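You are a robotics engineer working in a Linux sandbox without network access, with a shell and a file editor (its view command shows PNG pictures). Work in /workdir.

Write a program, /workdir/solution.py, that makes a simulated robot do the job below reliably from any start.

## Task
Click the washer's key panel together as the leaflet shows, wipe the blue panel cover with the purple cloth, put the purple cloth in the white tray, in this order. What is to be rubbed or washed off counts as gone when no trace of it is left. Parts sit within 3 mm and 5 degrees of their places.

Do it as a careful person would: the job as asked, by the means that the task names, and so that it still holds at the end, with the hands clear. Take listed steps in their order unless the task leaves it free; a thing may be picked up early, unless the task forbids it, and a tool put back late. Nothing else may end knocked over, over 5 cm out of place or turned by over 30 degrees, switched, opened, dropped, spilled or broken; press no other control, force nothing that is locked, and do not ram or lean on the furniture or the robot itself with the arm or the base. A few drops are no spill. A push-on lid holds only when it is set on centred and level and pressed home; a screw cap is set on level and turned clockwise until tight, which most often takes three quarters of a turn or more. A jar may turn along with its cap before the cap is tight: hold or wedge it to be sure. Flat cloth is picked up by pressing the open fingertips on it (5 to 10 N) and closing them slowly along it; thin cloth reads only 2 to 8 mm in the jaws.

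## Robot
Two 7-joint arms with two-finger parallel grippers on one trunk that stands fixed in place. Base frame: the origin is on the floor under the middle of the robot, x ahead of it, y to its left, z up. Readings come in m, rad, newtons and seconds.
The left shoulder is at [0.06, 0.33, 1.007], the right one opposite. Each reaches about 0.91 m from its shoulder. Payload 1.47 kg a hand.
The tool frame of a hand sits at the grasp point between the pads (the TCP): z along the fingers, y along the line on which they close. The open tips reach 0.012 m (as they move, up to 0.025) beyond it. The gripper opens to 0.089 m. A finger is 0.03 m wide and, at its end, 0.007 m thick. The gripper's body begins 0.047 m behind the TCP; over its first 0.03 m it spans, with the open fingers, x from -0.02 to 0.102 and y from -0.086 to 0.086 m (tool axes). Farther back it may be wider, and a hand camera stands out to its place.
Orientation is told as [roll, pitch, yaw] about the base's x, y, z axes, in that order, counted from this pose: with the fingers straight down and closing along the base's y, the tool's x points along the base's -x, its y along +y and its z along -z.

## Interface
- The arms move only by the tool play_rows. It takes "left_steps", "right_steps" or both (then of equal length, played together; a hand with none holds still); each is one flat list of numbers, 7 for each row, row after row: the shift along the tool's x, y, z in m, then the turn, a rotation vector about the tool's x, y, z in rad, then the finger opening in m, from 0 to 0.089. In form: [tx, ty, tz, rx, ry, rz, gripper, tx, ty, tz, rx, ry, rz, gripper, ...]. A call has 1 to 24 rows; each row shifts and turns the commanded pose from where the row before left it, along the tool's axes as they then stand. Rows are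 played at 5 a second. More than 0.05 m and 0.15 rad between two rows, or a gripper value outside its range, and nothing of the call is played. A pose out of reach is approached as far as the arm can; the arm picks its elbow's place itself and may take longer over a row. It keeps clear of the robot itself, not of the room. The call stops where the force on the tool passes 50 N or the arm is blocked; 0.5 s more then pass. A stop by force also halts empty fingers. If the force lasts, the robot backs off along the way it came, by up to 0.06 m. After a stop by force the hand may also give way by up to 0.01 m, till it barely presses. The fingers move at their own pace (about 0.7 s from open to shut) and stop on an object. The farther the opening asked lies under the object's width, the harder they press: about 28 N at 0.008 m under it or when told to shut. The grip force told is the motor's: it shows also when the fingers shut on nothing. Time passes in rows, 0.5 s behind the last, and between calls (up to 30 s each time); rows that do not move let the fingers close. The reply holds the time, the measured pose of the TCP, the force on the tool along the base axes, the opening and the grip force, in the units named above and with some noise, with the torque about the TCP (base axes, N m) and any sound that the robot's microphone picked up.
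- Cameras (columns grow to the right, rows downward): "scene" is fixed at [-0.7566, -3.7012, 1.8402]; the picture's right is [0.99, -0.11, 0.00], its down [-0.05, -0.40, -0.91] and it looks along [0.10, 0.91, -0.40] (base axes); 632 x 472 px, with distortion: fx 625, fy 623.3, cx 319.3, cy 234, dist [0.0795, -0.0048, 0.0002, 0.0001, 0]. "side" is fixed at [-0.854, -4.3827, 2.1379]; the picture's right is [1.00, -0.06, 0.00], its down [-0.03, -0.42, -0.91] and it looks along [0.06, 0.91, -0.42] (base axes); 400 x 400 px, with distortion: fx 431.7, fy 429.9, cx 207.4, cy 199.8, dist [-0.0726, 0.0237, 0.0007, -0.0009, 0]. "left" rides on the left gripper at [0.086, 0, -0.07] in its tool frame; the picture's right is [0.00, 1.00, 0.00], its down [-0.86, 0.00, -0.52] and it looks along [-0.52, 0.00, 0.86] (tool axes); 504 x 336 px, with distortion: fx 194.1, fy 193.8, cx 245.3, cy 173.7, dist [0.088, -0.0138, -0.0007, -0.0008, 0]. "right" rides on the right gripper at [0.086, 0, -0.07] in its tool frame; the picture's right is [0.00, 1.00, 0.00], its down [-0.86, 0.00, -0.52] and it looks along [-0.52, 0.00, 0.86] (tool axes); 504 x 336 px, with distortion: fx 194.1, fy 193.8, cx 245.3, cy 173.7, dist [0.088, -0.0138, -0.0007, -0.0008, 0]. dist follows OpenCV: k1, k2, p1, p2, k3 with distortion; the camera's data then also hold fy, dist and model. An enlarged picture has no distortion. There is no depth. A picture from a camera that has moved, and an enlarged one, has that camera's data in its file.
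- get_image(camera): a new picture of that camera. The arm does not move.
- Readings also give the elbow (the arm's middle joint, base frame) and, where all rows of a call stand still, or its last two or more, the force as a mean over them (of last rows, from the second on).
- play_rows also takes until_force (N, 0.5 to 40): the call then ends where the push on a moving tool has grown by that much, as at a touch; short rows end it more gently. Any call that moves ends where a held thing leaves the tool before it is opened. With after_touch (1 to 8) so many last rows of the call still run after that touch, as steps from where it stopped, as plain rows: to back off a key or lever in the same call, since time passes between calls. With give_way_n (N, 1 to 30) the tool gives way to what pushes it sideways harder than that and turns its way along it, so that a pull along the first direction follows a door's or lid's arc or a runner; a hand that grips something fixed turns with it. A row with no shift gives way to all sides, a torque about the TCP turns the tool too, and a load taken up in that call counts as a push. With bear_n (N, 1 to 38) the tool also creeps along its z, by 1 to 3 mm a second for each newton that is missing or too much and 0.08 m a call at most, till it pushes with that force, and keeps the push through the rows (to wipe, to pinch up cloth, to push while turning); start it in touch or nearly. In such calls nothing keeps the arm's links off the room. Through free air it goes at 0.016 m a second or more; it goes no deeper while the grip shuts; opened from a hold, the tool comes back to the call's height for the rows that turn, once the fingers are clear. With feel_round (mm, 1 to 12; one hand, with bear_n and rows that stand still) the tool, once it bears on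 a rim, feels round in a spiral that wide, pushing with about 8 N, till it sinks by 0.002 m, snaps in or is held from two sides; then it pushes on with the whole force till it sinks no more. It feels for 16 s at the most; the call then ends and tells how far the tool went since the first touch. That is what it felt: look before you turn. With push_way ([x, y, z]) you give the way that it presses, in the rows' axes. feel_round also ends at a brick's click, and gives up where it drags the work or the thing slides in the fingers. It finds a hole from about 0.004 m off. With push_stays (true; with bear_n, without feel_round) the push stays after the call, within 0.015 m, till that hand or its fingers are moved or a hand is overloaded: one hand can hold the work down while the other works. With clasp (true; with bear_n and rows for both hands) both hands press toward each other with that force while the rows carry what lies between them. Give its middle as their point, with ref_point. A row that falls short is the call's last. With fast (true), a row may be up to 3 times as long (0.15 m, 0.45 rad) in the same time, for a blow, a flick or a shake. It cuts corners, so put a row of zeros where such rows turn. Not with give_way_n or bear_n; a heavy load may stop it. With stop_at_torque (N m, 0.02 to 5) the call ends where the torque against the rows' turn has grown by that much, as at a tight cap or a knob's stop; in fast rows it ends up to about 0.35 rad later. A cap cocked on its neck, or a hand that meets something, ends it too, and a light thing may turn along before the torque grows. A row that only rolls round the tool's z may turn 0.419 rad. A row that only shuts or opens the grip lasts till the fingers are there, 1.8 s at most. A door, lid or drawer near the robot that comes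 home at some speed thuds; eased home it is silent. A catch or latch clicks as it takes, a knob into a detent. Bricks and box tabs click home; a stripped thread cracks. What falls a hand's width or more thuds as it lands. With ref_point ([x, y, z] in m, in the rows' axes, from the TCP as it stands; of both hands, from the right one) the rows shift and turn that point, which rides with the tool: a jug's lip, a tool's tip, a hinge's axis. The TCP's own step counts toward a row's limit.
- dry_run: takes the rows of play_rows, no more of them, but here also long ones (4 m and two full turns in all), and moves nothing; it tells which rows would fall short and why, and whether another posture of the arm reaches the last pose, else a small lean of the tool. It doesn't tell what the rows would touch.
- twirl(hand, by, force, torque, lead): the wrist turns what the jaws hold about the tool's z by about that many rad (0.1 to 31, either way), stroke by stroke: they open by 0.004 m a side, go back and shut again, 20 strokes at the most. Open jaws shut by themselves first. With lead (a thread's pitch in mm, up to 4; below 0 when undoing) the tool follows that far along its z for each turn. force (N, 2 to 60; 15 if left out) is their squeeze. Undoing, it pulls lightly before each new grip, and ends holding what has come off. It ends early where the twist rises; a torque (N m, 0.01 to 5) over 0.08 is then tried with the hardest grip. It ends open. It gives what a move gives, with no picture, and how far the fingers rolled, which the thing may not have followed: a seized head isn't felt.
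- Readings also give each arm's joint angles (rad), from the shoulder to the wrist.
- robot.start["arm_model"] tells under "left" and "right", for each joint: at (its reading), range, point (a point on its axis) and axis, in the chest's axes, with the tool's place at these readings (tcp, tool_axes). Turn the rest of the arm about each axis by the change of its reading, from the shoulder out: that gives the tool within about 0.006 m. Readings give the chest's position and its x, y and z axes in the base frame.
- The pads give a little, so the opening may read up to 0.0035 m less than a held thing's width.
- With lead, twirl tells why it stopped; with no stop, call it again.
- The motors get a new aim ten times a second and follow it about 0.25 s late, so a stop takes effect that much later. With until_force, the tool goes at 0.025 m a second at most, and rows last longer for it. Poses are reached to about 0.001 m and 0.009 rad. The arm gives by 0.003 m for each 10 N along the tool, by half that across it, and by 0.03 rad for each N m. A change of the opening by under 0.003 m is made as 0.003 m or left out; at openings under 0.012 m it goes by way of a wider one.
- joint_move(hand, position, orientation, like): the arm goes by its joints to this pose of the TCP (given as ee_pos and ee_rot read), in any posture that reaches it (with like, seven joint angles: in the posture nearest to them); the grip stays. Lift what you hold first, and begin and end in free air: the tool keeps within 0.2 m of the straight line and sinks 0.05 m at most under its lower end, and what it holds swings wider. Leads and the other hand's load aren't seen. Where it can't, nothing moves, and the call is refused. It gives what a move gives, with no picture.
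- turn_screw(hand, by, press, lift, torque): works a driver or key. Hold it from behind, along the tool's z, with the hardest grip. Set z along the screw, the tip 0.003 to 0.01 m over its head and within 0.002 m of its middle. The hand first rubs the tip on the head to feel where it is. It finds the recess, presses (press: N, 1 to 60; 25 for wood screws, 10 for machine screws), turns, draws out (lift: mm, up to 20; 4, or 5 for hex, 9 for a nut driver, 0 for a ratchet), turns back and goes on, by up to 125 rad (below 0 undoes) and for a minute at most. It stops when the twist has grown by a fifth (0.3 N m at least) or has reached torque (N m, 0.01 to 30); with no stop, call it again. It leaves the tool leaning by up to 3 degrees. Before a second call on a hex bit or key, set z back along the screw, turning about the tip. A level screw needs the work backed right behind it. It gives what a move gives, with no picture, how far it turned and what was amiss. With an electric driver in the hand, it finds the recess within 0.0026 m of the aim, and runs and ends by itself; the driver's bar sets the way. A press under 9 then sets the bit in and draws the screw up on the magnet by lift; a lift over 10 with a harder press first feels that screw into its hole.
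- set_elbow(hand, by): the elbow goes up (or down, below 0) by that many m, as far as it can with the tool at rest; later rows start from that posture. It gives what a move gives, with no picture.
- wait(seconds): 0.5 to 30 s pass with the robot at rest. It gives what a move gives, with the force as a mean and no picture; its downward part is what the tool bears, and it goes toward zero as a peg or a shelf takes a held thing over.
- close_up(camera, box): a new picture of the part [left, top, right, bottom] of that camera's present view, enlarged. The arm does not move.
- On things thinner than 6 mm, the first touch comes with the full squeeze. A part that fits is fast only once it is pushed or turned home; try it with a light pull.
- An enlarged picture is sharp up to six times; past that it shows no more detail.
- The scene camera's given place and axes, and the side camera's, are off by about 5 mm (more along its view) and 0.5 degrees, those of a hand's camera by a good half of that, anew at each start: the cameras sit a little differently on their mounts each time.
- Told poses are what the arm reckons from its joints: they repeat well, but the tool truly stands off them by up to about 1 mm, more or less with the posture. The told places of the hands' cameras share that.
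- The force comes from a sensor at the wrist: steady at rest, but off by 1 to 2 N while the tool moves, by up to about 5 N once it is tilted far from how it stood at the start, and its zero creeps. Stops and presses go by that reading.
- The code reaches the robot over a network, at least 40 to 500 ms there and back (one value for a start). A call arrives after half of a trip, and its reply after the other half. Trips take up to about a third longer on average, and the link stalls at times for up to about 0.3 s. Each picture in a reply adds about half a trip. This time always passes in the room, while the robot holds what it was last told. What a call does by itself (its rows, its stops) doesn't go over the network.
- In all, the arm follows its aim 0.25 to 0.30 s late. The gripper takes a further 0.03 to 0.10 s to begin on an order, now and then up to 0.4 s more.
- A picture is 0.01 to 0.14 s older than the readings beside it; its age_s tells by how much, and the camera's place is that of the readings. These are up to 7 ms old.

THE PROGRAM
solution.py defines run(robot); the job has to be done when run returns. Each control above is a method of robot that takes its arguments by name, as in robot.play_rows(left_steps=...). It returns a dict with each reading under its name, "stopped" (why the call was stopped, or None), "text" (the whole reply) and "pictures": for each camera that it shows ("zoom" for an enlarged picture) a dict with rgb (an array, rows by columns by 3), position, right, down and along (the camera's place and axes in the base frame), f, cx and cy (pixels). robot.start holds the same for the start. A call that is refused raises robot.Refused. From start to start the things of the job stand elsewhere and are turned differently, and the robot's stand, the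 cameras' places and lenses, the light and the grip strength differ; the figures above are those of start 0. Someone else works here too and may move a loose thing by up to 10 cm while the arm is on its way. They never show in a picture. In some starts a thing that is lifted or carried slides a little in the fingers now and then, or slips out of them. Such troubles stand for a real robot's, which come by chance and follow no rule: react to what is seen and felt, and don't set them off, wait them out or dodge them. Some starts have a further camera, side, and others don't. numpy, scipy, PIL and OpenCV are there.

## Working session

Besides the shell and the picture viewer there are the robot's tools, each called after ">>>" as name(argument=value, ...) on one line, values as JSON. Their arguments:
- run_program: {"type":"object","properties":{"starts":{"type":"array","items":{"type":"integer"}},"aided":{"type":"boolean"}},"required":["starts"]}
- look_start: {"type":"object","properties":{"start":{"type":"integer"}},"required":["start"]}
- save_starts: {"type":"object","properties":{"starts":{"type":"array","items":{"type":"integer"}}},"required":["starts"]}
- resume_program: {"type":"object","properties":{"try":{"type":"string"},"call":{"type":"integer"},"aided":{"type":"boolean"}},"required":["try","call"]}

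Start 0 reads:
time: 0.0
left_ee_pos: [0.4141, 0.2068, 1.0356]
left_ee_rot: [0.0, 0.0, 0.0]
left_wrist_force: [0.0, 0.0, 0.0]
left_torque: [0.0, 0.0, 0.0]
left_finger_gap: 0.0888
left_grasp_force: 0.0
left_joint angles: [0.667, -0.368, -0.281, 2.196, -0.103, 1.304, -2.71]
left_elbow: [0.023, 0.378, 1.2979]
right_ee_pos: [0.4466, -0.1208, 1.0467]
right_ee_rot: [0.0, 0.0, 0.0]
right_wrist_force: [0.0, 0.0, 0.0]
right_torque: [0.0, 0.0, 0.0]
right_finger_gap: 0.0888
right_grasp_force: 0.0
right_joint angles: [0.747, -0.138, -0.234, 1.958, -0.033, 1.318, -2.618]
right_elbow: [0.0759, -0.3321, 1.3039]
chest position: [0.0, -0.0, 1.0071]
chest axes: [[1.0, 0.0, 0.0], [0.0, 1.0, 0.0], [0.0, 0.0, 1.0]]
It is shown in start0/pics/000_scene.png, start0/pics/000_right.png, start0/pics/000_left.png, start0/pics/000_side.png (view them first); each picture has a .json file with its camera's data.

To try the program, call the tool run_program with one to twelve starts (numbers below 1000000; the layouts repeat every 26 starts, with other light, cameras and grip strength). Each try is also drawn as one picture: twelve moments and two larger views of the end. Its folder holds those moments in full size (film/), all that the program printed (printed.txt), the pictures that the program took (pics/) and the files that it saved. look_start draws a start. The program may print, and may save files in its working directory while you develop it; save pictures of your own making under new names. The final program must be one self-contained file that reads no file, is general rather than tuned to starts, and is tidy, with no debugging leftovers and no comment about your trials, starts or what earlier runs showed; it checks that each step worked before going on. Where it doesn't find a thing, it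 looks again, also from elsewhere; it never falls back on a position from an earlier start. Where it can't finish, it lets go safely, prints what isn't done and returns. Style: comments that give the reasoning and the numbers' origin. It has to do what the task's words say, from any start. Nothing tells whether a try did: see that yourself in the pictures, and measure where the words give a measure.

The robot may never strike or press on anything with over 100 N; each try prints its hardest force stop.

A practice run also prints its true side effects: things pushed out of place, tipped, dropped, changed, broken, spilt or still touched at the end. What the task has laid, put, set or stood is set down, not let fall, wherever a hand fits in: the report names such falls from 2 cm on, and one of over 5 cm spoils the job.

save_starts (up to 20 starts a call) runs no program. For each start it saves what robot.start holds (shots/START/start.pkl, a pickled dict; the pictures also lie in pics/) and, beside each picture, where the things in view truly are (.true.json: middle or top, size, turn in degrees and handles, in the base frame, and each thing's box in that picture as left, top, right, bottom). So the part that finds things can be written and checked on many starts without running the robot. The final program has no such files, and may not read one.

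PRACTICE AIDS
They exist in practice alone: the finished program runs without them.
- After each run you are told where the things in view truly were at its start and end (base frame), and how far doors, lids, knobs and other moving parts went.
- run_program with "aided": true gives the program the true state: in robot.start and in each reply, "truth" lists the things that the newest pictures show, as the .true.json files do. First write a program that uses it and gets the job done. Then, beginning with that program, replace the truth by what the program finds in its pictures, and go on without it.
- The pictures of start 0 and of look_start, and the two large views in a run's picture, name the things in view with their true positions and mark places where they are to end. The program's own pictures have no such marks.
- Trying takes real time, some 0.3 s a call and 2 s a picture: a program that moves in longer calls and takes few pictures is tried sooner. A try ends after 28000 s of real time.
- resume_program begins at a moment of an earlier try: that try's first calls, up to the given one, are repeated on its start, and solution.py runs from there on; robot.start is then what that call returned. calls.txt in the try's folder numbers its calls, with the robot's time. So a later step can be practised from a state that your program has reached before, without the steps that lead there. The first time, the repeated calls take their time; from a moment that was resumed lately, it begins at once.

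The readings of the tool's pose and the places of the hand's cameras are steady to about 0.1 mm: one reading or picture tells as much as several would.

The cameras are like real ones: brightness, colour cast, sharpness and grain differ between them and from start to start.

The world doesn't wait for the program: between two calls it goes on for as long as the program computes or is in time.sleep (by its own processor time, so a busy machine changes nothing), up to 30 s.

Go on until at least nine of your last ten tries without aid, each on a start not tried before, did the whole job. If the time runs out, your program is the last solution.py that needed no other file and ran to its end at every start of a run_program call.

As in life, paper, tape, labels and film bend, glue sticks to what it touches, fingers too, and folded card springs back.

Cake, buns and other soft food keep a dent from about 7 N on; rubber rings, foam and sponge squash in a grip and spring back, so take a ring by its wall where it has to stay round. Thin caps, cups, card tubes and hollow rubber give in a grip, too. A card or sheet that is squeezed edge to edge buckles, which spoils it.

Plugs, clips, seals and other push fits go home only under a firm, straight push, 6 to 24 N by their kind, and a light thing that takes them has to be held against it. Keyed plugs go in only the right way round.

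```bash
cd /workdir; ls -laR . | head -60; nproc; python3 -c "import cv2, numpy, scipy; print(cv2.__version__, numpy.__version__, scipy.__version__)"; for f in start0/pics/*.json; do echo $f; cat $f; echo; done
```

```text
.:
total 16
drwxr-xr-x  4 agent agent 4096 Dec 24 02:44 .
drwxr-xr-x 22 root  root  4096 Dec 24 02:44 ..
drwxr-xr-x  2 agent agent 4096 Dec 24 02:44 pics
drwxr-xr-x  3 agent agent 4096 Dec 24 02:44 start0

./pics:
total 8
drwxr-xr-x 2 agent agent 4096 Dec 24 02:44 .
drwxr-xr-x 4 agent agent 4096 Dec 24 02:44 ..

./start0:
total 12
drwxr-xr-x 3 agent agent 4096 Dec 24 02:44 .
drwxr-xr-x 4 agent agent 4096 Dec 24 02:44 ..
drwxr-xr-x 2 agent agent 4096 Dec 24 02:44 pics

./start0/pics:
total 1204
drwxr-xr-x 2 agent agent   4096 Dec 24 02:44 .
drwxr-xr-x 3 agent agent   4096 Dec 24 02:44 ..
-rw-r--r-- 1 agent agent    275 Jan  1  1970 000_left.json
-rw-r--r-- 1 agent agent 252746 Jan  1  1970 000_left.png
-rw-r--r-- 1 agent agent    275 Jan  1  1970 000_right.json
-rw-r--r-- 1 agent agent 224272 Jan  1  1970 000_right.png
-rw-r--r-- 1 agent agent    277 Jan  1  1970 000_scene.json
-rw-r--r-- 1 agent agent 469458 Jan  1  1970 000_scene.png
-rw-r--r-- 1 agent agent    277 Jan  1  1970 000_side.json
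-rw-r--r-- 1 agent agent 256870 Jan  1  1970 000_side.png
2
4.12.0 2.3.5 1.16.1
start0/pics/000_left.json
{"position": [0.3276, 0.2058, 1.1053], "right": [-0.0004, 1.0, 0.0008], "down": [0.8556, -0.0001, 0.5176], "along": [0.5176, 0.0009, -0.8556], "f": 194.1, "cx": 245.3, "cy": 173.7, "fy": 193.8, "dist": [0.088, -0.0138, -0.0007, -0.0008, 0], "model": "radial", "age_s": 0.091}
start0/pics/000_right.json
{"position": [0.3607, -0.1207, 1.1176], "right": [0.0006, 1.0, 0.0007], "down": [0.8559, -0.0009, 0.5171], "along": [0.5171, 0.0002, -0.8559], "f": 194.1, "cx": 245.3, "cy": 173.7, "fy": 193.8, "dist": [0.088, -0.0138, -0.0007, -0.0008, 0], "model": "radial", "age_s": 0.066}
start0/pics/000_scene.json
{"position": [-0.7566, -3.7012, 1.8402], "right": [0.9935, -0.1134, 0.0], "down": [-0.0458, -0.4014, -0.9148], "along": [0.1038, 0.9089, -0.404], "f": 625.0, "cx": 319.3, "cy": 234.0, "fy": 623.3, "dist": [0.0795, -0.0048, 0.0002, 0.0001, 0], "model": "radial", "age_s": 0.074}
start0/pics/000_side.json
{"position": [-0.854, -4.3827, 2.1379], "right": [0.9981, -0.0623, 0.0], "down": [-0.0261, -0.4187, -0.9077], "along": [0.0565, 0.906, -0.4196], "f": 431.7, "cx": 207.4, "cy": 199.8, "fy": 429.9, "dist": [-0.0726, 0.0237, 0.0007, -0.0009, 0], "model": "radial", "age_s": 0.068}
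```

View /workdir/start0/pics/000_scene.png

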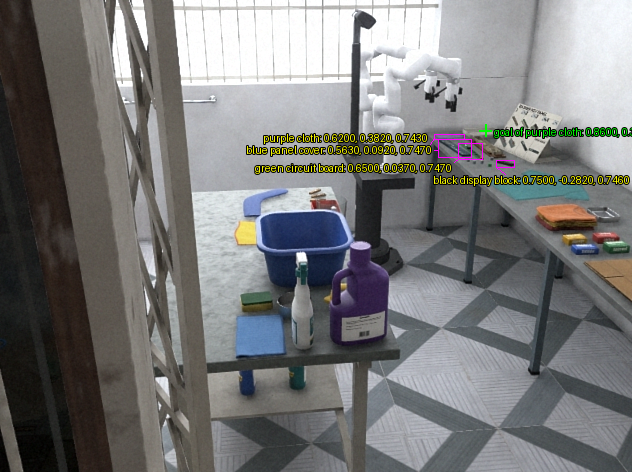

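View /workdir/start0/pics/000_right.png

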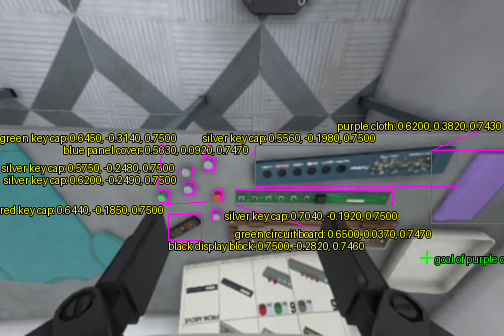

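View /workdir/start0/pics/000_left.png

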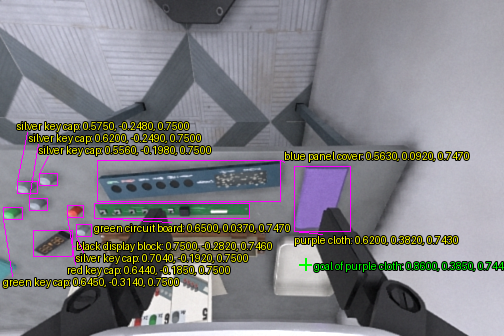

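View /workdir/start0/pics/000_side.png

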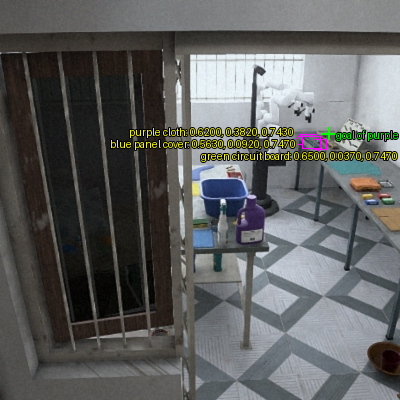

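>>> save_starts(starts=[0,1,2,3,4,5,6,7,8,9,10,11,12])

```text
shots/0: start.pkl, pics/000_scene.true.json, pics/000_right.true.json, pics/000_left.true.json, pics/000_side.true.json
shots/1: start.pkl, pics/000_scene.true.json, pics/000_right.true.json, pics/000_left.true.json, pics/000_side.true.json
shots/2: start.pkl, pics/000_scene.true.json, pics/000_right.true.json, pics/000_left.true.json, pics/000_side.true.json
shots/3: start.pkl, pics/000_scene.true.json, pics/000_right.true.json, pics/000_left.true.json, pics/000_side.true.json
shots/4: start.pkl, pics/000_scene.true.json, pics/000_right.true.json, pics/000_left.true.json, pics/000_side.true.json
shots/5: start.pkl, pics/000_scene.true.json, pics/000_right.true.json, pics/000_left.true.json, pics/000_side.true.json
shots/6: start.pkl, pics/000_scene.true.json, pics/000_right.true.json, pics/000_left.true.json, pics/000_side.true.json
shots/7: start.pkl, pics/000_scene.true.json, pics/000_right.true.json, pics/000_left.true.json, pics/000_side.true.json
shots/8: start.pkl, pics/000_scene.true.json, pics/000_right.true.json, pics/000_left.true.json, pics/000_side.true.json
shots/9: start.pkl, pics/000_scene.true.json, pics/000_right.true.json, pics/000_left.true.json, pics/000_side.true.json
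shots/10: start.pkl, pics/000_scene.true.json, pics/000_right.true.json, pics/000_left.true.json, pics/000_side.true.json
shots/11: start.pkl, pics/000_scene.true.json, pics/000_right.true.json, pics/000_left.true.json, pics/000_side.true.json
shots/12: start.pkl, pics/000_scene.true.json, pics/000_right.true.json, pics/000_left.true.json, pics/000_side.true.json
```

>>> look_start(start=1)

```text
time: 0.0
left_ee_pos: [0.3944, 0.2415, 1.0496]
left_ee_rot: [0.001, -0.002, 0.0]
left_wrist_force: [0.0, 0.0, 0.0]
left_torque: [0.0, 0.0, 0.0]
left_finger_gap: 0.0888
left_grasp_force: 0.1
left_joint angles: [1.421, -0.775, -0.813, 2.203, -0.536, 1.538, -2.347]
left_elbow: [0.0707, 0.5129, 1.242]
right_ee_pos: [0.4809, -0.6288, 0.9891]
right_ee_rot: [0.0, 0.0, 0.0]
right_wrist_force: [0.0, 0.0, 0.0]
right_torque: [0.0, 0.0, 0.0]
right_finger_gap: 0.0888
right_grasp_force: 0.1
right_joint angles: [-0.211, 0.155, -0.435, 1.806, 0.07, 1.196, 2.475]
right_elbow: [0.145, -0.371, 1.2892]
chest position: [-0.0001, -0.0002, 1.007]
chest axes: [[1.0, -0.0004, 0.0], [0.0004, 1.0, 0.0], [0.0, 0.0, 1.0]]
head pan, tilt: [0.122, 0.822]
pictures: runs/002_start1/pics/000_scene.png, runs/002_start1/pics/000_right.png, runs/002_start1/pics/000_left.png, runs/002_start1/pics/000_side.png
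```

```bash
cd /workdir; for f in shots/0/pics/*.true.json; do echo $f; cat $f; echo; done; python3 -c "
import pickle
d=pickle.load(open('shots/0/start.pkl','rb'))
for k,v in d.items():
    if k=='pictures':
        for c,p in v.items(): print(c,{a:(b.shape if hasattr(b,'shape') and a=='rgb' else b) for a,b in p.items()})
    else: print(k,repr(v))
"
```

```text
shots/0/pics/000_left.true.json
{"time_s": 0.0, "things": [{"name": "green circuit board", "centre": [0.65, 0.037, 0.747], "size": [0.36, 0.038, 0.015], "yaw": -90.0, "tilt": 0, "foot_top_z": [0.74, 0.755], "box": [94, 203, 249, 218]}, {"name": "black display block", "centre": [0.75, -0.282, 0.746], "size": [0.1, 0.028, 0.012], "yaw": -55.0, "tilt": 0, "foot_top_z": [0.74, 0.752], "box": [33, 230, 72, 256]}, {"name": "blue panel cover", "centre": [0.563, 0.092, 0.747], "size": [0.381, 0.057, 0.014], "yaw": -85.0, "tilt": 0, "foot_top_z": [0.74, 0.754], "box": [97, 160, 280, 201]}, {"name": "silver key cap", "centre": [0.556, -0.198, 0.75], "size": [0.02, 0.02, 0.02], "yaw": -162.0, "tilt": 0, "foot_top_z": [0.74, 0.76], "box": [39, 173, 57, 185]}, {"name": "silver key cap", "centre": [0.704, -0.192, 0.75], "size": [0.02, 0.02, 0.02], "yaw": -167.0, "tilt": 0, "foot_top_z": [0.74, 0.76], "box": [76, 224, 91, 236]}, {"name": "silver key cap", "centre": [0.62, -0.249, 0.75], "size": [0.02, 0.02, 0.02], "yaw": -166.0, "tilt": 0, "foot_top_z": [0.74, 0.76], "box": [29, 198, 47, 210]}, {"name": "silver key cap", "centre": [0.575, -0.248, 0.75], "size": [0.02, 0.02, 0.02], "yaw": -175.0, "tilt": 0, "foot_top_z": [0.74, 0.76], "box": [17, 181, 37, 193]}, {"name": "red key cap", "centre": [0.644, -0.185, 0.75], "size": [0.02, 0.02, 0.02], "yaw": 168.0, "tilt": 0, "foot_top_z": [0.74, 0.76], "box": [67, 205, 83, 217]},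 {"name": "green key cap", "centre": [0.645, -0.314, 0.75], "size": [0.02, 0.02, 0.02], "yaw": 165.0, "tilt": 0, "foot_top_z": [0.74, 0.76], "box": [3, 207, 22, 219]}, {"name": "purple cloth", "centre": [0.62, 0.382, 0.743], "corners": [[0.529, 0.337, 0.743], [0.71, 0.335, 0.742], [0.708, 0.424, 0.742], [0.529, 0.426, 0.742]], "top_z": 0.749, "own_corners": [[0.529, 0.426, 0.742], [0.531, 0.425, 0.745], [0.71, 0.421, 0.745], [0.708, 0.424, 0.742]], "lies_open": 0.56, "box": [294, 166, 350, 231]}, {"name": "panel tray", "top": [0.86, 0.385, 0.744], "size": [0.174, 0.229], "yaw": -90.0}]}
shots/0/pics/000_right.true.json
{"time_s": 0.0, "things": [{"name": "green circuit board", "centre": [0.65, 0.037, 0.747], "size": [0.36, 0.038, 0.015], "yaw": -90.0, "tilt": 0, "foot_top_z": [0.74, 0.755], "box": [235, 190, 392, 205]}, {"name": "black display block", "centre": [0.75, -0.282, 0.746], "size": [0.1, 0.028, 0.012], "yaw": -55.0, "tilt": 0, "foot_top_z": [0.74, 0.752], "box": [168, 214, 201, 240]}, {"name": "blue panel cover", "centre": [0.563, 0.092, 0.747], "size": [0.381, 0.057, 0.014], "yaw": -85.0, "tilt": 0, "foot_top_z": [0.74, 0.754], "box": [255, 145, 457, 186]}, {"name": "silver key cap", "centre": [0.556, -0.198, 0.75], "size": [0.02, 0.02, 0.02], "yaw": -162.0, "tilt": 0, "foot_top_z": [0.74, 0.76], "box": [203, 158, 214, 170]}, {"name": "silver key cap", "centre": [0.704, -0.192, 0.75], "size": [0.02, 0.02, 0.02], "yaw": -167.0, "tilt": 0, "foot_top_z": [0.74, 0.76], "box": [212, 210, 221, 221]}, {"name": "silver key cap", "centre": [0.62, -0.249, 0.75], "size": [0.02, 0.02, 0.02], "yaw": -166.0, "tilt": 0, "foot_top_z": [0.74, 0.76], "box": [183, 182, 194, 194]}, {"name": "silver key cap", "centre": [0.575, -0.248, 0.75], "size": [0.02, 0.02, 0.02], "yaw": -175.0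, "tilt": 0, "foot_top_z": [0.74, 0.76], "box": [181, 165, 192, 177]}, {"name": "red key cap", "centre": [0.644, -0.185, 0.75], "size": [0.02, 0.02, 0.02], "yaw": 168.0, "tilt": 0, "foot_top_z": [0.74, 0.76], "box": [213, 190, 222, 201]}, {"name": "green key cap", "centre": [0.645, -0.314, 0.75], "size": [0.02, 0.02, 0.02], "yaw": 165.0, "tilt": 0, "foot_top_z": [0.74, 0.76], "box": [157, 190, 168, 202]}, {"name": "purple cloth", "centre": [0.62, 0.382, 0.743], "corners": [[0.529, 0.337, 0.743], [0.71, 0.335, 0.742], [0.708, 0.424, 0.742], [0.529, 0.426, 0.742]], "top_z": 0.749, "own_corners": [[0.529, 0.426, 0.742], [0.531, 0.425, 0.745], [0.71, 0.421, 0.745], [0.708, 0.424, 0.742]], "lies_open": 0.56, "box": [431, 150, 522, 223]}, {"name": "panel tray", "top": [0.86, 0.385, 0.744], "size": [0.174, 0.229], "yaw": -90.0}]}
shots/0/pics/000_scene.true.json
{"time_s": 0.0, "things": [{"name": "green circuit board", "centre": [0.65, 0.037, 0.747], "size": [0.36, 0.038, 0.015], "yaw": -90.0, "tilt": 0, "foot_top_z": [0.74, 0.755], "box": [458, 143, 482, 159]}, {"name": "black display block", "centre": [0.75, -0.282, 0.746], "size": [0.1, 0.028, 0.012], "yaw": -55.0, "tilt": 0, "foot_top_z": [0.74, 0.752], "box": [496, 160, 514, 167]}, {"name": "blue panel cover", "centre": [0.563, 0.092, 0.747], "size": [0.381, 0.057, 0.014], "yaw": -85.0, "tilt": 0, "foot_top_z": [0.74, 0.754], "box": [438, 139, 471, 157]}, {"name": "silver key cap", "centre": [0.556, -0.198, 0.75], "size": [0.02, 0.02, 0.02], "yaw": -162.0, "tilt": 0, "foot_top_z": [0.74, 0.76]}, {"name": "silver key cap", "centre": [0.704, -0.192, 0.75], "size": [0.02, 0.02, 0.02], "yaw": -167.0, "tilt": 0, "foot_top_z": [0.74, 0.76]}, {"name": "silver key cap", "centre": [0.62, -0.249, 0.75], "size": [0.02, 0.02, 0.02],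 "yaw": -166.0, "tilt": 0, "foot_top_z": [0.74, 0.76]}, {"name": "silver key cap", "centre": [0.575, -0.248, 0.75], "size": [0.02, 0.02, 0.02], "yaw": -175.0, "tilt": 0, "foot_top_z": [0.74, 0.76]}, {"name": "red key cap", "centre": [0.644, -0.185, 0.75], "size": [0.02, 0.02, 0.02], "yaw": 168.0, "tilt": 0, "foot_top_z": [0.74, 0.76]}, {"name": "green key cap", "centre": [0.645, -0.314, 0.75], "size": [0.02, 0.02, 0.02], "yaw": 165.0, "tilt": 0, "foot_top_z": [0.74, 0.76]}, {"name": "purple cloth", "centre": [0.62, 0.382, 0.743], "corners": [[0.529, 0.337, 0.743], [0.71, 0.335, 0.742], [0.708, 0.424, 0.742], [0.529, 0.426, 0.742]], "top_z": 0.749, "own_corners": [[0.529, 0.426, 0.742], [0.531, 0.425, 0.745], [0.71, 0.421, 0.745], [0.708, 0.424, 0.742]], "lies_open": 0.56, "box": [434, 134, 464, 139]}, {"name": "panel tray", "top": [0.86, 0.385, 0.744], "size": [0.174, 0.229], "yaw": -90.0}]}
shots/0/pics/000_side.true.json
{"time_s": 0.0, "things": [{"name": "green circuit board", "centre": [0.65, 0.037, 0.747], "size": [0.36, 0.038, 0.015], "yaw": -90.0, "tilt": 0, "foot_top_z": [0.74, 0.755], "box": [313, 139, 326, 149]}, {"name": "black display block", "centre": [0.75, -0.282, 0.746], "size": [0.1, 0.028, 0.012], "yaw": -55.0, "tilt": 0, "foot_top_z": [0.74, 0.752]}, {"name": "blue panel cover", "centre": [0.563, 0.092, 0.747], "size": [0.381, 0.057, 0.014], "yaw": -85.0, "tilt": 0, "foot_top_z": [0.74, 0.754], "box": [302, 136, 320, 148]}, {"name": "silver key cap", "centre": [0.556, -0.198, 0.75], "size": [0.02, 0.02, 0.02], "yaw": -162.0, "tilt": 0, "foot_top_z": [0.74, 0.76]}, {"name": "silver key cap", "centre": [0.704, -0.192, 0.75], "size": [0.02, 0.02, 0.02], "yaw": -167.0, "tilt": 0, "foot_top_z": [0.74, 0.76]}, {"name": "silver key cap", "centre": [0.62, -0.249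, 0.75], "size": [0.02, 0.02, 0.02], "yaw": -166.0, "tilt": 0, "foot_top_z": [0.74, 0.76]}, {"name": "silver key cap", "centre": [0.575, -0.248, 0.75], "size": [0.02, 0.02, 0.02], "yaw": -175.0, "tilt": 0, "foot_top_z": [0.74, 0.76]}, {"name": "red key cap", "centre": [0.644, -0.185, 0.75], "size": [0.02, 0.02, 0.02], "yaw": 168.0, "tilt": 0, "foot_top_z": [0.74, 0.76]}, {"name": "green key cap", "centre": [0.645, -0.314, 0.75], "size": [0.02, 0.02, 0.02], "yaw": 165.0, "tilt": 0, "foot_top_z": [0.74, 0.76]}, {"name": "purple cloth", "centre": [0.62, 0.382, 0.743], "corners": [[0.529, 0.337, 0.743], [0.71, 0.335, 0.742], [0.708, 0.424, 0.742], [0.529, 0.426, 0.742]], "top_z": 0.749, "own_corners": [[0.529, 0.426, 0.742], [0.531, 0.425, 0.745], [0.71, 0.421, 0.745], [0.708, 0.424, 0.742]], "lies_open": 0.56, "box": [300, 134, 317, 136]}, {"name": "panel tray", "top": [0.86, 0.385, 0.744], "size": [0.174, 0.229], "yaw": -90.0}]}
stopped None
text 'time: 0.0\nleft_ee_pos: [0.4141, 0.2068, 1.0356]\nleft_ee_rot: [0.0, 0.0, 0.0]\nleft_wrist_force: [0.0, 0.0, 0.0]\nleft_torque: [0.0, 0.0, 0.0]\nleft_finger_gap: 0.0888\nleft_grasp_force: 0.0\nleft_joint angles: [0.667, -0.368, -0.281, 2.196, -0.103, 1.304, -2.71]\nleft_elbow: [0.023, 0.378, 1.2979]\nright_ee_pos: [0.4466, -0.1208, 1.0467]\nright_ee_rot: [0.0, 0.0, 0.0]\nright_wrist_force: [0.0, 0.0, 0.0]\nright_torque: [0.0, 0.0, 0.0]\nright_finger_gap: 0.0888\nright_grasp_force: 0.0\nright_joint angles: [0.747, -0.138, -0.234, 1.958, -0.033, 1.318, -2.618]\nright_elbow: [0.0759, -0.3321, 1.3039]\nchest position: [0.0, -0.0, 1.0071]\nchest axes: [[1.0, 0.0, 0.0], [0.0, 1.0, 0.0], [0.0, 0.0, 1.0]]'
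time 0.0
left_ee_pos [0.4141, 0.2068, 1.0356]
left_ee_rot [0.0, 0.0, 0.0]
left_wrist_force [0.0, 0.0, 0.0]
left_torque [0.0, 0.0, 0.0]
left_finger_gap 0.0888
left_grasp_force 0.0
left_joint angles [0.667, -0.368, -0.281, 2.196, -0.103, 1.304, -2.71]
left_elbow [0.023, 0.378, 1.2979]
right_ee_pos [0.4466, -0.1208, 1.0467]
right_ee_rot [0.0, 0.0, 0.0]
right_wrist_force [0.0, 0.0, 0.0]
right_torque [0.0, 0.0, 0.0]
right_finger_gap 0.0888
right_grasp_force 0.0
right_joint angles [0.747, -0.138, -0.234, 1.958, -0.033, 1.318, -2.618]
right_elbow [0.0759, -0.3321, 1.3039]
chest position [0.0, -0.0, 1.0071]
chest axes [[1.0, 0.0, 0.0], [0.0, 1.0, 0.0], [0.0, 0.0, 1.0]]
scene {'position': array([-0.7566, -3.7012,  1.8402]), 'right': array([ 0.9935, -0.1134,  0.    ]), 'down': array([-0.0458, -0.4014, -0.9148]), 'along': array([ 0.1038,  0.9089, -0.404 ]), 'f': 625.0, 'cx': 319.3, 'cy': 234.0, 'fy': 623.3, 'dist': array([ 0.0795, -0.0048,  0.0002,  0.0001,  0.    ]), 'model': 'radial', 'age_s': 0.074, 'rgb': (472, 632, 3)}
right {'position': array([ 0.3607, -0.1207,  1.1176]), 'right': array([6.e-04, 1.e+00, 7.e-04]), 'down': array([ 0.8559, -0.0009,  0.5171]), 'along': array([ 5.171e-01,  2.000e-04, -8.559e-01]), 'f': 194.1, 'cx': 245.3, 'cy': 173.7, 'fy': 193.8, 'dist': array([ 0.088 , -0.0138, -0.0007, -0.0008,  0.    ]), 'model': 'radial', 'age_s': 0.066, 'rgb': (336, 504, 3)}
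left {'position': array([0.3276, 0.2058, 1.1053]), 'right': array([-4.e-04,  1.e+00,  8.e-04]), 'down': array([ 8.556e-01, -1.000e-04,  5.176e-01]), 'along': array([ 0.5176,  0.0009, -0.8556]), 'f': 194.1, 'cx': 245.3, 'cy': 173.7, 'fy': 193.8, 'dist': array([ 0.088 , -0.0138, -0.0007, -0.0008,  0.    ]), 'model': 'radial', 'age_s': 0.091, 'rgb': (336, 504, 3)}
side {'position': array([-0.854 , -4.3827,  2.1379]), 'right': array([ 0.9981, -0.0623,  0.    ]), 'down': array([-0.0261, -0.4187, -0.9077]), 'along': array([ 0.0565,  0.906 , -0.4196]), 'f': 431.7, 'cx': 207.4, 'cy': 199.8, 'fy': 429.9, 'dist': array([-0.0726,  0.0237,  0.0007, -0.0009,  0.    ]), 'model': 'radial', 'age_s': 0.068, 'rgb': (400, 400, 3)}
arm_model {'left': {'at': [0.66602, -0.36861, -0.28082, 2.19475, -0.10385, 1.30324, -2.71032], 'range': [[-3.05433, 3.05433], [-2.02458, 2.05949], [-3.05433, 3.05433], [-0.05236, 3.15905], [-3.05433, 3.05433], [-1.65806, 3.10669], [-3.05433, 3.05433]], 'point': [[0.06, 0.33, 0.0], [0.06, 0.33, 0.0], [-0.023, 0.3952, 0.2733], [0.023, 0.3776, 0.2915], [0.345, 0.2385, 0.2754], [0.345, 0.2385, 0.2754], [0.4141, 0.2068, 0.1784]], 'axis': [[0.0, 0.0, -1.0], [0.6179, 0.7863, 0.0], [0.2833, -0.2226, -0.9328], [0.3904, 0.9152, -0.0999], [-0.8764, 0.4026, 0.2641], [0.4175, 0.9087, 0.0], [-0.0002, 0.0001, 1.0]], 'slides': [False, False, False, False, False, False, False], 'tcp': [0.4141, 0.2068, 0.0286], 'tool_axes': [[-1.0, -0.0007, -0.0002], [-0.0007, 1.0, -0.0001], [0.0002, -0.0001, -1.0]]}, 'right': {'at': [0.74735, -0.13875, -0.23457, 1.95896, -0.03299, 1.31825, -2.61799], 'range': [[-3.05433, 3.05433], [-2.02458, 2.05949], [-3.05433, 3.05433], [-0.05236, 3.15905], [-3.05433, 3.05433], [-1.65806, 3.10669], [-3.05433, 3.05433]], 'point': [[0.06, -0.33, 0.0], [0.06, -0.33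, 0.0], [0.0303, -0.3575, 0.2902], [0.0757, -0.3321, 0.2972], [0.3809, -0.1589, 0.2865], [0.3809, -0.1589, 0.2865], [0.4467, -0.1209, 0.1895]], 'axis': [[0.0, 0.0, 1.0], [-0.6798, 0.7334, 0.0], [-0.1014, -0.094, 0.9904], [-0.4924, 0.8698, 0.0321], [0.8386, 0.4839, -0.2503], [-0.4998, 0.8661, 0.0001], [-0.0004, 0.0, -1.0]], 'slides': [False, False, False, False, False, False, False], 'tcp': [0.4467, -0.1209, 0.0397], 'tool_axes': [[-1.0, 0.0002, 0.0004], [0.0002, 1.0, 0.0], [-0.0004, 0.0, -1.0]]}}
```

View /workdir/runs/002_start1/pics/000_scene.png

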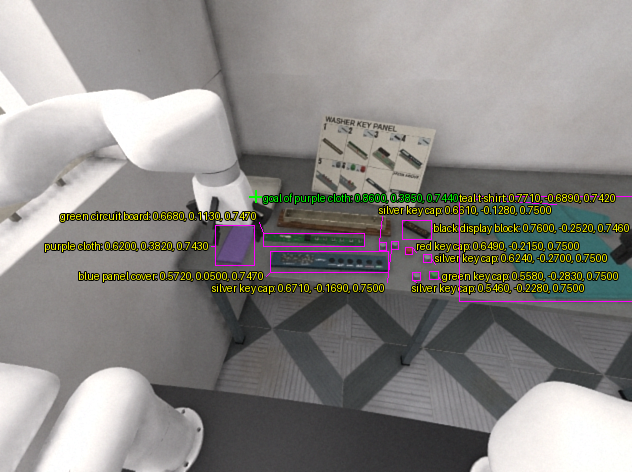

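>>> save_starts(starts=[13,14,15,16,17,18,19,20,21,22,23,24,25])

```text
shots/13: start.pkl, pics/000_scene.true.json, pics/000_right.true.json, pics/000_left.true.json, pics/000_side.true.json
shots/14: start.pkl, pics/000_scene.true.json, pics/000_right.true.json, pics/000_left.true.json, pics/000_side.true.json
shots/15: start.pkl, pics/000_scene.true.json, pics/000_right.true.json, pics/000_left.true.json, pics/000_side.true.json
shots/16: start.pkl, pics/000_scene.true.json, pics/000_right.true.json, pics/000_left.true.json, pics/000_side.true.json
shots/17: start.pkl, pics/000_scene.true.json, pics/000_right.true.json, pics/000_left.true.json, pics/000_side.true.json
shots/18: start.pkl, pics/000_scene.true.json, pics/000_right.true.json, pics/000_left.true.json, pics/000_side.true.json
shots/19: start.pkl, pics/000_scene.true.json, pics/000_right.true.json, pics/000_left.true.json, pics/000_side.true.json
shots/20: start.pkl, pics/000_scene.true.json, pics/000_right.true.json, pics/000_left.true.json, pics/000_side.true.json
shots/21: start.pkl, pics/000_scene.true.json, pics/000_right.true.json, pics/000_left.true.json, pics/000_side.true.json
shots/22: start.pkl, pics/000_scene.true.json, pics/000_right.true.json, pics/000_left.true.json, pics/000_side.true.json
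shots/23: start.pkl, pics/000_scene.true.json, pics/000_right.true.json, pics/000_left.true.json, pics/000_side.true.json
shots/24: start.pkl, pics/000_scene.true.json, pics/000_right.true.json, pics/000_left.true.json, pics/000_side.true.json
shots/25: start.pkl, pics/000_scene.true.json, pics/000_right.true.json, pics/000_left.true.json, pics/000_side.true.json
```

```bash
cd /workdir; cat > lay.py <<'EOF'
import pickle, json, glob, numpy as np
for s in range(26):
    d=pickle.load(open(f'shots/{s}/start.pkl','rb'))
    th={}
    for f in glob.glob(f'shots/{s}/pics/*.true.json'):
        for t in json.load(open(f))['things']:
            key=(t['name'],tuple(t.get('centre',t.get('top'))))
            th[key]=t
    print('==',s,'L',d['left_ee_pos'],'R',d['right_ee_pos'],'chest',d['chest position'], list(d['pictures']), 'scene',d['pictures']['scene']['position'], d['pictures']['left']['rgb'].shape, d['pictures']['left']['f'],d['pictures']['right']['f'])
    for k in sorted(th):
        t=th[k]
        print('    ',k, t.get('yaw'), t.get('size'), t.get('tilt'))
EOF
python3 lay.py | head -150
```

```text
== 0 L [0.4141, 0.2068, 1.0356] R [0.4466, -0.1208, 1.0467] chest [0.0, -0.0, 1.0071] ['scene', 'right', 'left', 'side'] scene [-0.7566 -3.7012  1.8402] (336, 504, 3) 194.1 194.1
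     ('black display block', (0.75, -0.282, 0.746)) -55.0 [0.1, 0.028, 0.012] 0
     ('blue panel cover', (0.563, 0.092, 0.747)) -85.0 [0.381, 0.057, 0.014] 0
     ('green circuit board', (0.65, 0.037, 0.747)) -90.0 [0.36, 0.038, 0.015] 0
     ('green key cap', (0.645, -0.314, 0.75)) 165.0 [0.02, 0.02, 0.02] 0
     ('panel tray', (0.86, 0.385, 0.744)) -90.0 [0.174, 0.229] None
     ('purple cloth', (0.62, 0.382, 0.743)) None None None
     ('red key cap', (0.644, -0.185, 0.75)) 168.0 [0.02, 0.02, 0.02] 0
     ('silver key cap', (0.556, -0.198, 0.75)) -162.0 [0.02, 0.02, 0.02] 0
     ('silver key cap', (0.575, -0.248, 0.75)) -175.0 [0.02, 0.02, 0.02] 0
     ('silver key cap', (0.62, -0.249, 0.75)) -166.0 [0.02, 0.02, 0.02] 0
     ('silver key cap', (0.704, -0.192, 0.75)) -167.0 [0.02, 0.02, 0.02] 0
== 1 L [0.3944, 0.2415, 1.0496] R [0.4809, -0.6288, 0.9891] chest [-0.0001, -0.0002, 1.007] ['scene', 'right', 'left', 'side'] scene [-0.0206  0.0099  1.5035] (336, 504, 3) 194.1 194.1
     ('black display block', (0.76, -0.252, 0.746)) -126.0 [0.1, 0.028, 0.012] 0
     ('blue panel cover', (0.572, 0.05, 0.747)) -86.0 [0.381, 0.057, 0.014] 0
     ('green circuit board', (0.668, 0.113, 0.747)) -87.0 [0.36, 0.038, 0.015] 0
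     ('green key cap', (0.558, -0.283, 0.75)) 152.0 [0.02, 0.02, 0.02] 0
     ('panel tray', (0.86, 0.385, 0.744)) -90.0 [0.174, 0.229] None
     ('purple cloth', (0.62, 0.382, 0.743)) None None None
     ('red key cap', (0.649, -0.215, 0.75)) 168.0 [0.02, 0.02, 0.02] 0
     ('silver key cap', (0.546, -0.228, 0.75)) -179.0 [0.02, 0.02, 0.02] 0
     ('silver key cap', (0.624, -0.27, 0.75)) 175.0 [0.02, 0.02, 0.02] 0
     ('silver key cap', (0.661, -0.128, 0.75)) 178.0 [0.02, 0.02, 0.02] 0
     ('silver key cap', (0.671, -0.169, 0.75)) -159.0 [0.02, 0.02, 0.02] 0
     ('teal t-shirt', (0.771, -0.689, 0.742)) None None None
== 2 L [0.3566, 0.1618, 1.0933] R [0.4252, -0.1829, 1.0805] chest [-0.0001, -0.0, 1.0069] ['scene', 'right', 'left', 'side'] scene [-0.4353 -3.6126  2.048 ] (336, 504, 3) 194.1 194.1
     ('black display block', (0.753, -0.304, 0.746)) -58.0 [0.1, 0.028, 0.012] 0
     ('blue panel cover', (0.569, 0.02, 0.747)) -95.0 [0.381, 0.057, 0.014] 0
     ('green circuit board', (0.658, 0.001, 0.747)) -88.0 [0.36, 0.038, 0.015] 0
     ('green key cap', (0.684, -0.294, 0.75)) 178.0 [0.02, 0.02, 0.02] 0
     ('panel tray', (0.86, 0.385, 0.744)) -90.0 [0.174, 0.229] None
     ('purple cloth', (0.62, 0.382, 0.743)) None None None
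     ('red key cap', (0.714, -0.188, 0.75)) 161.0 [0.02, 0.02, 0.02] 0
     ('silver key cap', (0.539, -0.256, 0.75)) 156.0 [0.02, 0.02, 0.02] 0
     ('silver key cap', (0.617, -0.344, 0.75)) 173.0 [0.02, 0.02, 0.02] 0
     ('silver key cap', (0.632, -0.257, 0.75)) -160.0 [0.02, 0.02, 0.02] 0
     ('silver key cap', (0.667, -0.215, 0.75)) 176.0 [0.02, 0.02, 0.02] 0
== 3 L [0.415, 0.206, 1.0942] R [0.4771, -0.6341, 1.0068] chest [-0.0001, 0.0001, 1.0069] ['scene', 'right', 'left', 'side'] scene [-1.117  -3.7575  1.4619] (336, 504, 3) 194.1 194.1
     ('black display block', (0.77, -0.253, 0.746)) -94.0 [0.1, 0.028, 0.012] 0
     ('blue panel cover', (0.58, 0.052, 0.747)) -89.0 [0.381, 0.057, 0.014] 0
     ('green circuit board', (0.666, 0.073, 0.747)) -90.0 [0.36, 0.038, 0.015] 0
     ('green key cap', (0.607, -0.207, 0.75)) -153.0 [0.02, 0.02, 0.02] 0
     ('panel tray', (0.86, 0.385, 0.744)) -90.0 [0.174, 0.229] None
     ('purple cloth', (0.62, 0.382, 0.743)) None None None
     ('red key cap', (0.699, -0.245, 0.75)) 154.0 [0.02, 0.02, 0.02] 0
     ('silver key cap', (0.571, -0.328, 0.75)) -163.0 [0.02, 0.02, 0.02] 0
     ('silver key cap', (0.605, -0.253, 0.75)) -168.0 [0.02, 0.02, 0.02] 0
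     ('silver key cap', (0.644, -0.271, 0.75)) -172.0 [0.02, 0.02, 0.02] 0
     ('silver key cap', (0.666, -0.156, 0.75)) -158.0 [0.02, 0.02, 0.02] 0
     ('teal t-shirt', (0.771, -0.689, 0.742)) None None None
== 4 L [0.3981, 0.2359, 1.0878] R [0.4756, -0.6364, 1.0255] chest [-0.0, 0.0001, 1.007] ['scene', 'right', 'left', 'side'] scene [-0.0285 -0.0093  1.4927] (336, 504, 3) 194.1 194.1
     ('black display block', (0.744, -0.309, 0.746)) -118.0 [0.1, 0.028, 0.012] 0
     ('blue panel cover', (0.592, 0.033, 0.747)) -90.0 [0.381, 0.057, 0.014] 0
     ('green circuit board', (0.669, 0.062, 0.747)) -91.0 [0.36, 0.038, 0.015] 0
     ('green key cap', (0.769, -0.219, 0.75)) 171.0 [0.02, 0.02, 0.02] 0
     ('panel tray', (0.86, 0.385, 0.744)) -90.0 [0.174, 0.229] None
     ('purple cloth', (0.62, 0.382, 0.743)) None None None
     ('red key cap', (0.568, -0.217, 0.75)) -162.0 [0.02, 0.02, 0.02] 0
     ('silver key cap', (0.625, -0.264, 0.75)) -147.0 [0.02, 0.02, 0.02] 0
     ('silver key cap', (0.649, -0.186, 0.75)) 178.0 [0.02, 0.02, 0.02] 0
     ('silver key cap', (0.649, -0.147, 0.75)) 179.0 [0.02, 0.02, 0.02] 0
     ('silver key cap', (0.723, -0.192, 0.75)) -179.0 [0.02, 0.02, 0.02] 0
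     ('teal t-shirt', (0.771, -0.689, 0.742)) None None None
== 5 L [0.5464, 0.3271, 0.9968] R [0.4564, -0.0764, 0.9942] chest [0.0001, 0.0002, 1.0069] ['scene', 'right', 'left', 'side'] scene [-0.0194  0.006   1.5049] (336, 504, 3) 194.1 194.1
     ('beige panel shell', (0.76, 0.05, 0.764)) -90.0 [0.374, 0.05, 0.024] 0
     ('black display block', (0.772, -0.276, 0.746)) -67.0 [0.1, 0.028, 0.012] 0
     ('blue panel cover', (0.578, 0.108, 0.747)) -90.0 [0.381, 0.057, 0.014] 0
     ('green circuit board', (0.662, 0.09, 0.747)) -85.0 [0.36, 0.038, 0.015] 0
     ('green key cap', (0.65, -0.347, 0.75)) -163.0 [0.02, 0.02, 0.02] 0
     ('panel tray', (0.86, 0.385, 0.744)) -90.0 [0.174, 0.229] None
     ('purple cloth', (0.62, 0.382, 0.743)) None None None
     ('red key cap', (0.543, -0.146, 0.75)) -144.0 [0.02, 0.02, 0.02] 0
     ('silver key cap', (0.557, -0.249, 0.75)) -180.0 [0.02, 0.02, 0.02] 0
     ('silver key cap', (0.641, -0.258, 0.75)) 163.0 [0.02, 0.02, 0.02] 0
     ('silver key cap', (0.673, -0.128, 0.75)) 146.0 [0.02, 0.02, 0.02] 0
     ('silver key cap', (0.686, -0.192, 0.75)) -180.0 [0.02, 0.02, 0.02] 0
     ('white tray', (0.86, 0.385, 0.755)) -90.0 [0.18, 0.235, 0.03] 0
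== 6 L [0.4018, 0.23, 1.0522] R [0.4597, -0.6562, 1.0981] chest [-0.0001, 0.0001, 1.0069] ['scene', 'right', 'left', 'side'] scene [-2.1300e-02 -3.0000e-04  1.5015e+00] (336, 504, 3) 194.1 194.1
     ('black display block', (0.746, -0.263, 0.746)) -84.0 [0.1, 0.028, 0.012] 0
     ('blue panel cover', (0.581, 0.012, 0.747)) -89.0 [0.381, 0.057, 0.014] 0
     ('green circuit board', (0.661, 0.023, 0.747)) -93.0 [0.36, 0.038, 0.015] 0
     ('green key cap', (0.668, -0.343, 0.75)) -176.0 [0.02, 0.02, 0.02] 0
     ('panel tray', (0.86, 0.385, 0.744)) -90.0 [0.174, 0.229] None
     ('purple cloth', (0.62, 0.382, 0.743)) None None None
     ('red key cap', (0.595, -0.205, 0.75)) 180.0 [0.02, 0.02, 0.02] 0
     ('silver key cap', (0.547, -0.309, 0.75)) -164.0 [0.02, 0.02, 0.02] 0
     ('silver key cap', (0.591, -0.247, 0.75)) -163.0 [0.02, 0.02, 0.02] 0
     ('silver key cap', (0.678, -0.254, 0.75)) -164.0 [0.02, 0.02, 0.02] 0
     ('silver key cap', (0.68, -0.203, 0.75)) 176.0 [0.02, 0.02, 0.02] 0
== 7 L [0.4084, 0.2173, 1.0759] R [0.4678, -0.646, 1.0012] chest [0.0, 0.0001, 1.0072] ['scene', 'right', 'left', 'side'] scene [-0.0217  0.0077  1.5015] (336, 504, 3) 194.1 194.1
     ('black display block', (0.74, -0.298, 0.746)) -111.0 [0.1, 0.028, 0.012] 0
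     ('blue panel cover', (0.583, 0.028, 0.747)) -87.0 [0.381, 0.057, 0.014] 0
     ('green circuit board', (0.667, 0.047, 0.747)) -93.0 [0.36, 0.038, 0.015] 0
     ('green key cap', (0.651, -0.276, 0.75)) -173.0 [0.02, 0.02, 0.02] 0
     ('panel tray', (0.86, 0.385, 0.744)) -90.0 [0.174, 0.229] None
     ('purple cloth', (0.62, 0.382, 0.743)) None None None
     ('red key cap', (0.708, -0.202, 0.75)) -148.0 [0.02, 0.02, 0.02] 0
     ('silver key cap', (0.541, -0.246, 0.75)) 179.0 [0.02, 0.02, 0.02] 0
     ('silver key cap', (0.58, -0.308, 0.75)) 158.0 [0.02, 0.02, 0.02] 0
     ('silver key cap', (0.598, -0.243, 0.75)) -171.0 [0.02, 0.02, 0.02] 0
     ('silver key cap', (0.66, -0.202, 0.75)) 155.0 [0.02, 0.02, 0.02] 0
     ('teal t-shirt', (0.771, -0.689, 0.742)) None None None
== 8 L [0.3972, 0.2372, 1.0619] R [0.4743, -0.6378, 1.0108] chest [0.0001, -0.0001, 1.007] ['scene', 'right', 'left', 'side'] scene [-2.1255 -2.7714  2.1713] (336, 504, 3) 194.1 194.1
     ('black display block', (0.738, -0.255, 0.746)) -102.0 [0.1, 0.028, 0.012] 0
     ('blue panel cover', (0.573, 0.039, 0.747)) -89.0 [0.381, 0.057, 0.014] 0
     ('green circuit board', (0.673, 0.119, 0.747)) -93.0 [0.36, 0.038, 0.015] 0
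     ('green key cap', (0.657, -0.317, 0.75)) 155.0 [0.02, 0.02, 0.02] 0
     ('panel tray', (0.86, 0.385, 0.744)) -90.0 [0.174, 0.229] None
     ('purple cloth', (0.62, 0.382, 0.743)) None None None
     ('red key cap', (0.679, -0.225, 0.75)) -179.0 [0.02, 0.02, 0.02] 0
     ('silver key cap', (0.545, -0.217, 0.75)) 146.0 [0.02, 0.02, 0.02] 0
     ('silver key cap', (0.589, -0.354, 0.75)) 167.0 [0.02, 0.02, 0.02] 0
     ('silver key cap', (0.614, -0.25, 0.75)) -152.0 [0.02, 0.02, 0.02] 0
     ('silver key cap', (0.664, -0.125, 0.75)) -170.0 [0.02, 0.02, 0.02] 0
     ('teal t-shirt', (0.771, -0.689, 0.742)) None None None
== 9 L [0.4031, 0.2278, 1.0685] R [0.4846, -0.6237, 1.0112] chest [0.0002, -0.0002, 1.0071] ['scene', 'right', 'left', 'side'] scene [-0.7389 -3.8728  1.2909] (336, 504, 3) 194.1 194.1
     ('black display block', (0.78, -0.306, 0.746)) -64.0 [0.1, 0.028, 0.012] 0
     ('blue panel cover', (0.576, 0.098, 0.747)) -90.0 [0.381, 0.057, 0.014] 0
     ('green circuit board', (0.656, 0.07, 0.747)) -94.0 [0.36, 0.038, 0.015] 0
     ('green key cap', (0.625, -0.315, 0.75)) 177.0 [0.02, 0.02, 0.02] 0
     ('panel tray', (0.86, 0.385, 0.744)) -90.0 [0.174, 0.229] None
     ('purple cloth', (0.62, 0.382, 0.743)) None None None
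     ('red key cap', (0.606, -0.244, 0.75)) 173.0 [0.02, 0.02, 0.02] 0
     ('silver key cap', (0.547, -0.275, 0.75)) 164.0 [0.02, 0.02, 0.02] 0
     ('silver key cap', (0.549, -0.208, 0.75)) -153.0 [0.02, 0.02, 0.02] 0
     ('silver key cap', (0.61, -0.158, 0.75)) 177.0 [0.02, 0.02, 0.02] 0
     ('silver key cap', (0.693, -0.191, 0.75)) -156.0 [0.02, 0.02, 0.02] 0
     ('teal t-shirt', (0.771, -0.689, 0.742)) None None None
== 10 L [0.4348, 0.3229, 1.067] R [0.453, -0.0943, 1.0238] chest [0.0001, -0.0, 1.0072] ['scene', 'right', 'left', 'side'] scene [-0.0195  0.0048  1.5046] (336, 504, 3) 194.1 194.1
     ('beige panel shell', (0.76, 0.05, 0.764)) -90.0 [0.374, 0.05, 0.024] 0
     ('black display block', (0.773, -0.267, 0.746)) -89.0 [0.1, 0.028, 0.012] 0
     ('blue panel cover', (0.567, 0.123, 0.747)) -82.0 [0.381, 0.057, 0.014] 0
     ('green circuit board', (0.668, 0.043, 0.747)) -90.0 [0.36, 0.038, 0.015] 0
     ('green key cap', (0.64, -0.303, 0.75)) -144.0 [0.02, 0.02, 0.02] 0
     ('panel tray', (0.86, 0.385, 0.744)) -90.0 [0.174, 0.229] None
     ('purple cloth', (0.62, 0.382, 0.743)) None None None
     ('red key cap', (0.606, -0.227, 0.75)) -147.0 [0.02, 0.02, 0.02] 0
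     ('silver key cap', (0.577, -0.313, 0.75)) -150.0 [0.02, 0.02, 0.02] 0
     ('silver key cap', (0.585, -0.107, 0.75)) 168.0 [0.02, 0.02, 0.02] 0
     ('silver key cap', (0.711, -0.282, 0.75)) 177.0 [0.02, 0.02, 0.02] 0
     ('silver key cap', (0.718, -0.223, 0.75)) 145.0 [0.02, 0.02, 0.02] 0
== 11 L [0.3908, 0.2473, 1.0954] R [0.38, -0.5703, 1.0687] chest [0.0001, 0.0, 1.007] ['scene', 'right', 'left', 'side'] scene [-0.0123 -0.004   1.5186] (336, 504, 3) 194.1 194.1
     ('black display block', (0.765, -0.233, 0.746)) -96.0 [0.1, 0.028, 0.012] 0
     ('blue panel cover', (0.561, 0.012, 0.747)) -87.0 [0.381, 0.057, 0.014] 0
     ('green circuit board', (0.651, 0.132, 0.747)) -88.0 [0.36, 0.038, 0.015] 0
     ('green key cap', (0.599, -0.29, 0.75)) 149.0 [0.02, 0.02, 0.02] 0
     ('panel tray', (0.86, 0.385, 0.744)) -90.0 [0.174, 0.229] None
     ('purple cloth', (0.62, 0.382, 0.743)) None None None
     ('red key cap', (0.64, -0.241, 0.75)) -170.0 [0.02, 0.02, 0.02] 0
     ('silver key cap', (0.634, -0.19, 0.75)) -154.0 [0.02, 0.02, 0.02] 0Traceback (most recent call last):
  File "/workdir/lay.py", line 12, in <module>
    print('    ',k, t.get('yaw'), t.get('size'), t.get('tilt'))
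    ~~~~~^^^^^^^^^^^^^^^^^^^^^^^^^^^^^^^^^^^^^^^^^^^^^^^^^^^^^^
BrokenPipeError: [Errno 32] Broken pipe
```

```bash
cd /workdir; python3 - <<'EOF'
import pickle, numpy as np, cv2
for part in range(2):
    rows=[]
    ims=[]
    for s in range(part*13,part*13+13):
        d=pickle.load(open(f'shots/{s}/start.pkl','rb'))
        im=cv2.resize(d['pictures']['scene']['rgb'],(474,354))
        cv2.putText(im,str(s),(5,25),0,1,(255,255,0),2)
        ims.append(im)
    while len(ims)%4: ims.append(np.zeros_like(ims[0]))
    sheet=np.vstack([np.hstack(ims[i:i+4]) for i in range(0,len(ims),4)])
    cv2.imwrite(f'pics/sheet_scene{part}.png',sheet[:,:,::-1])
EOF
```

```text
(no output)
```

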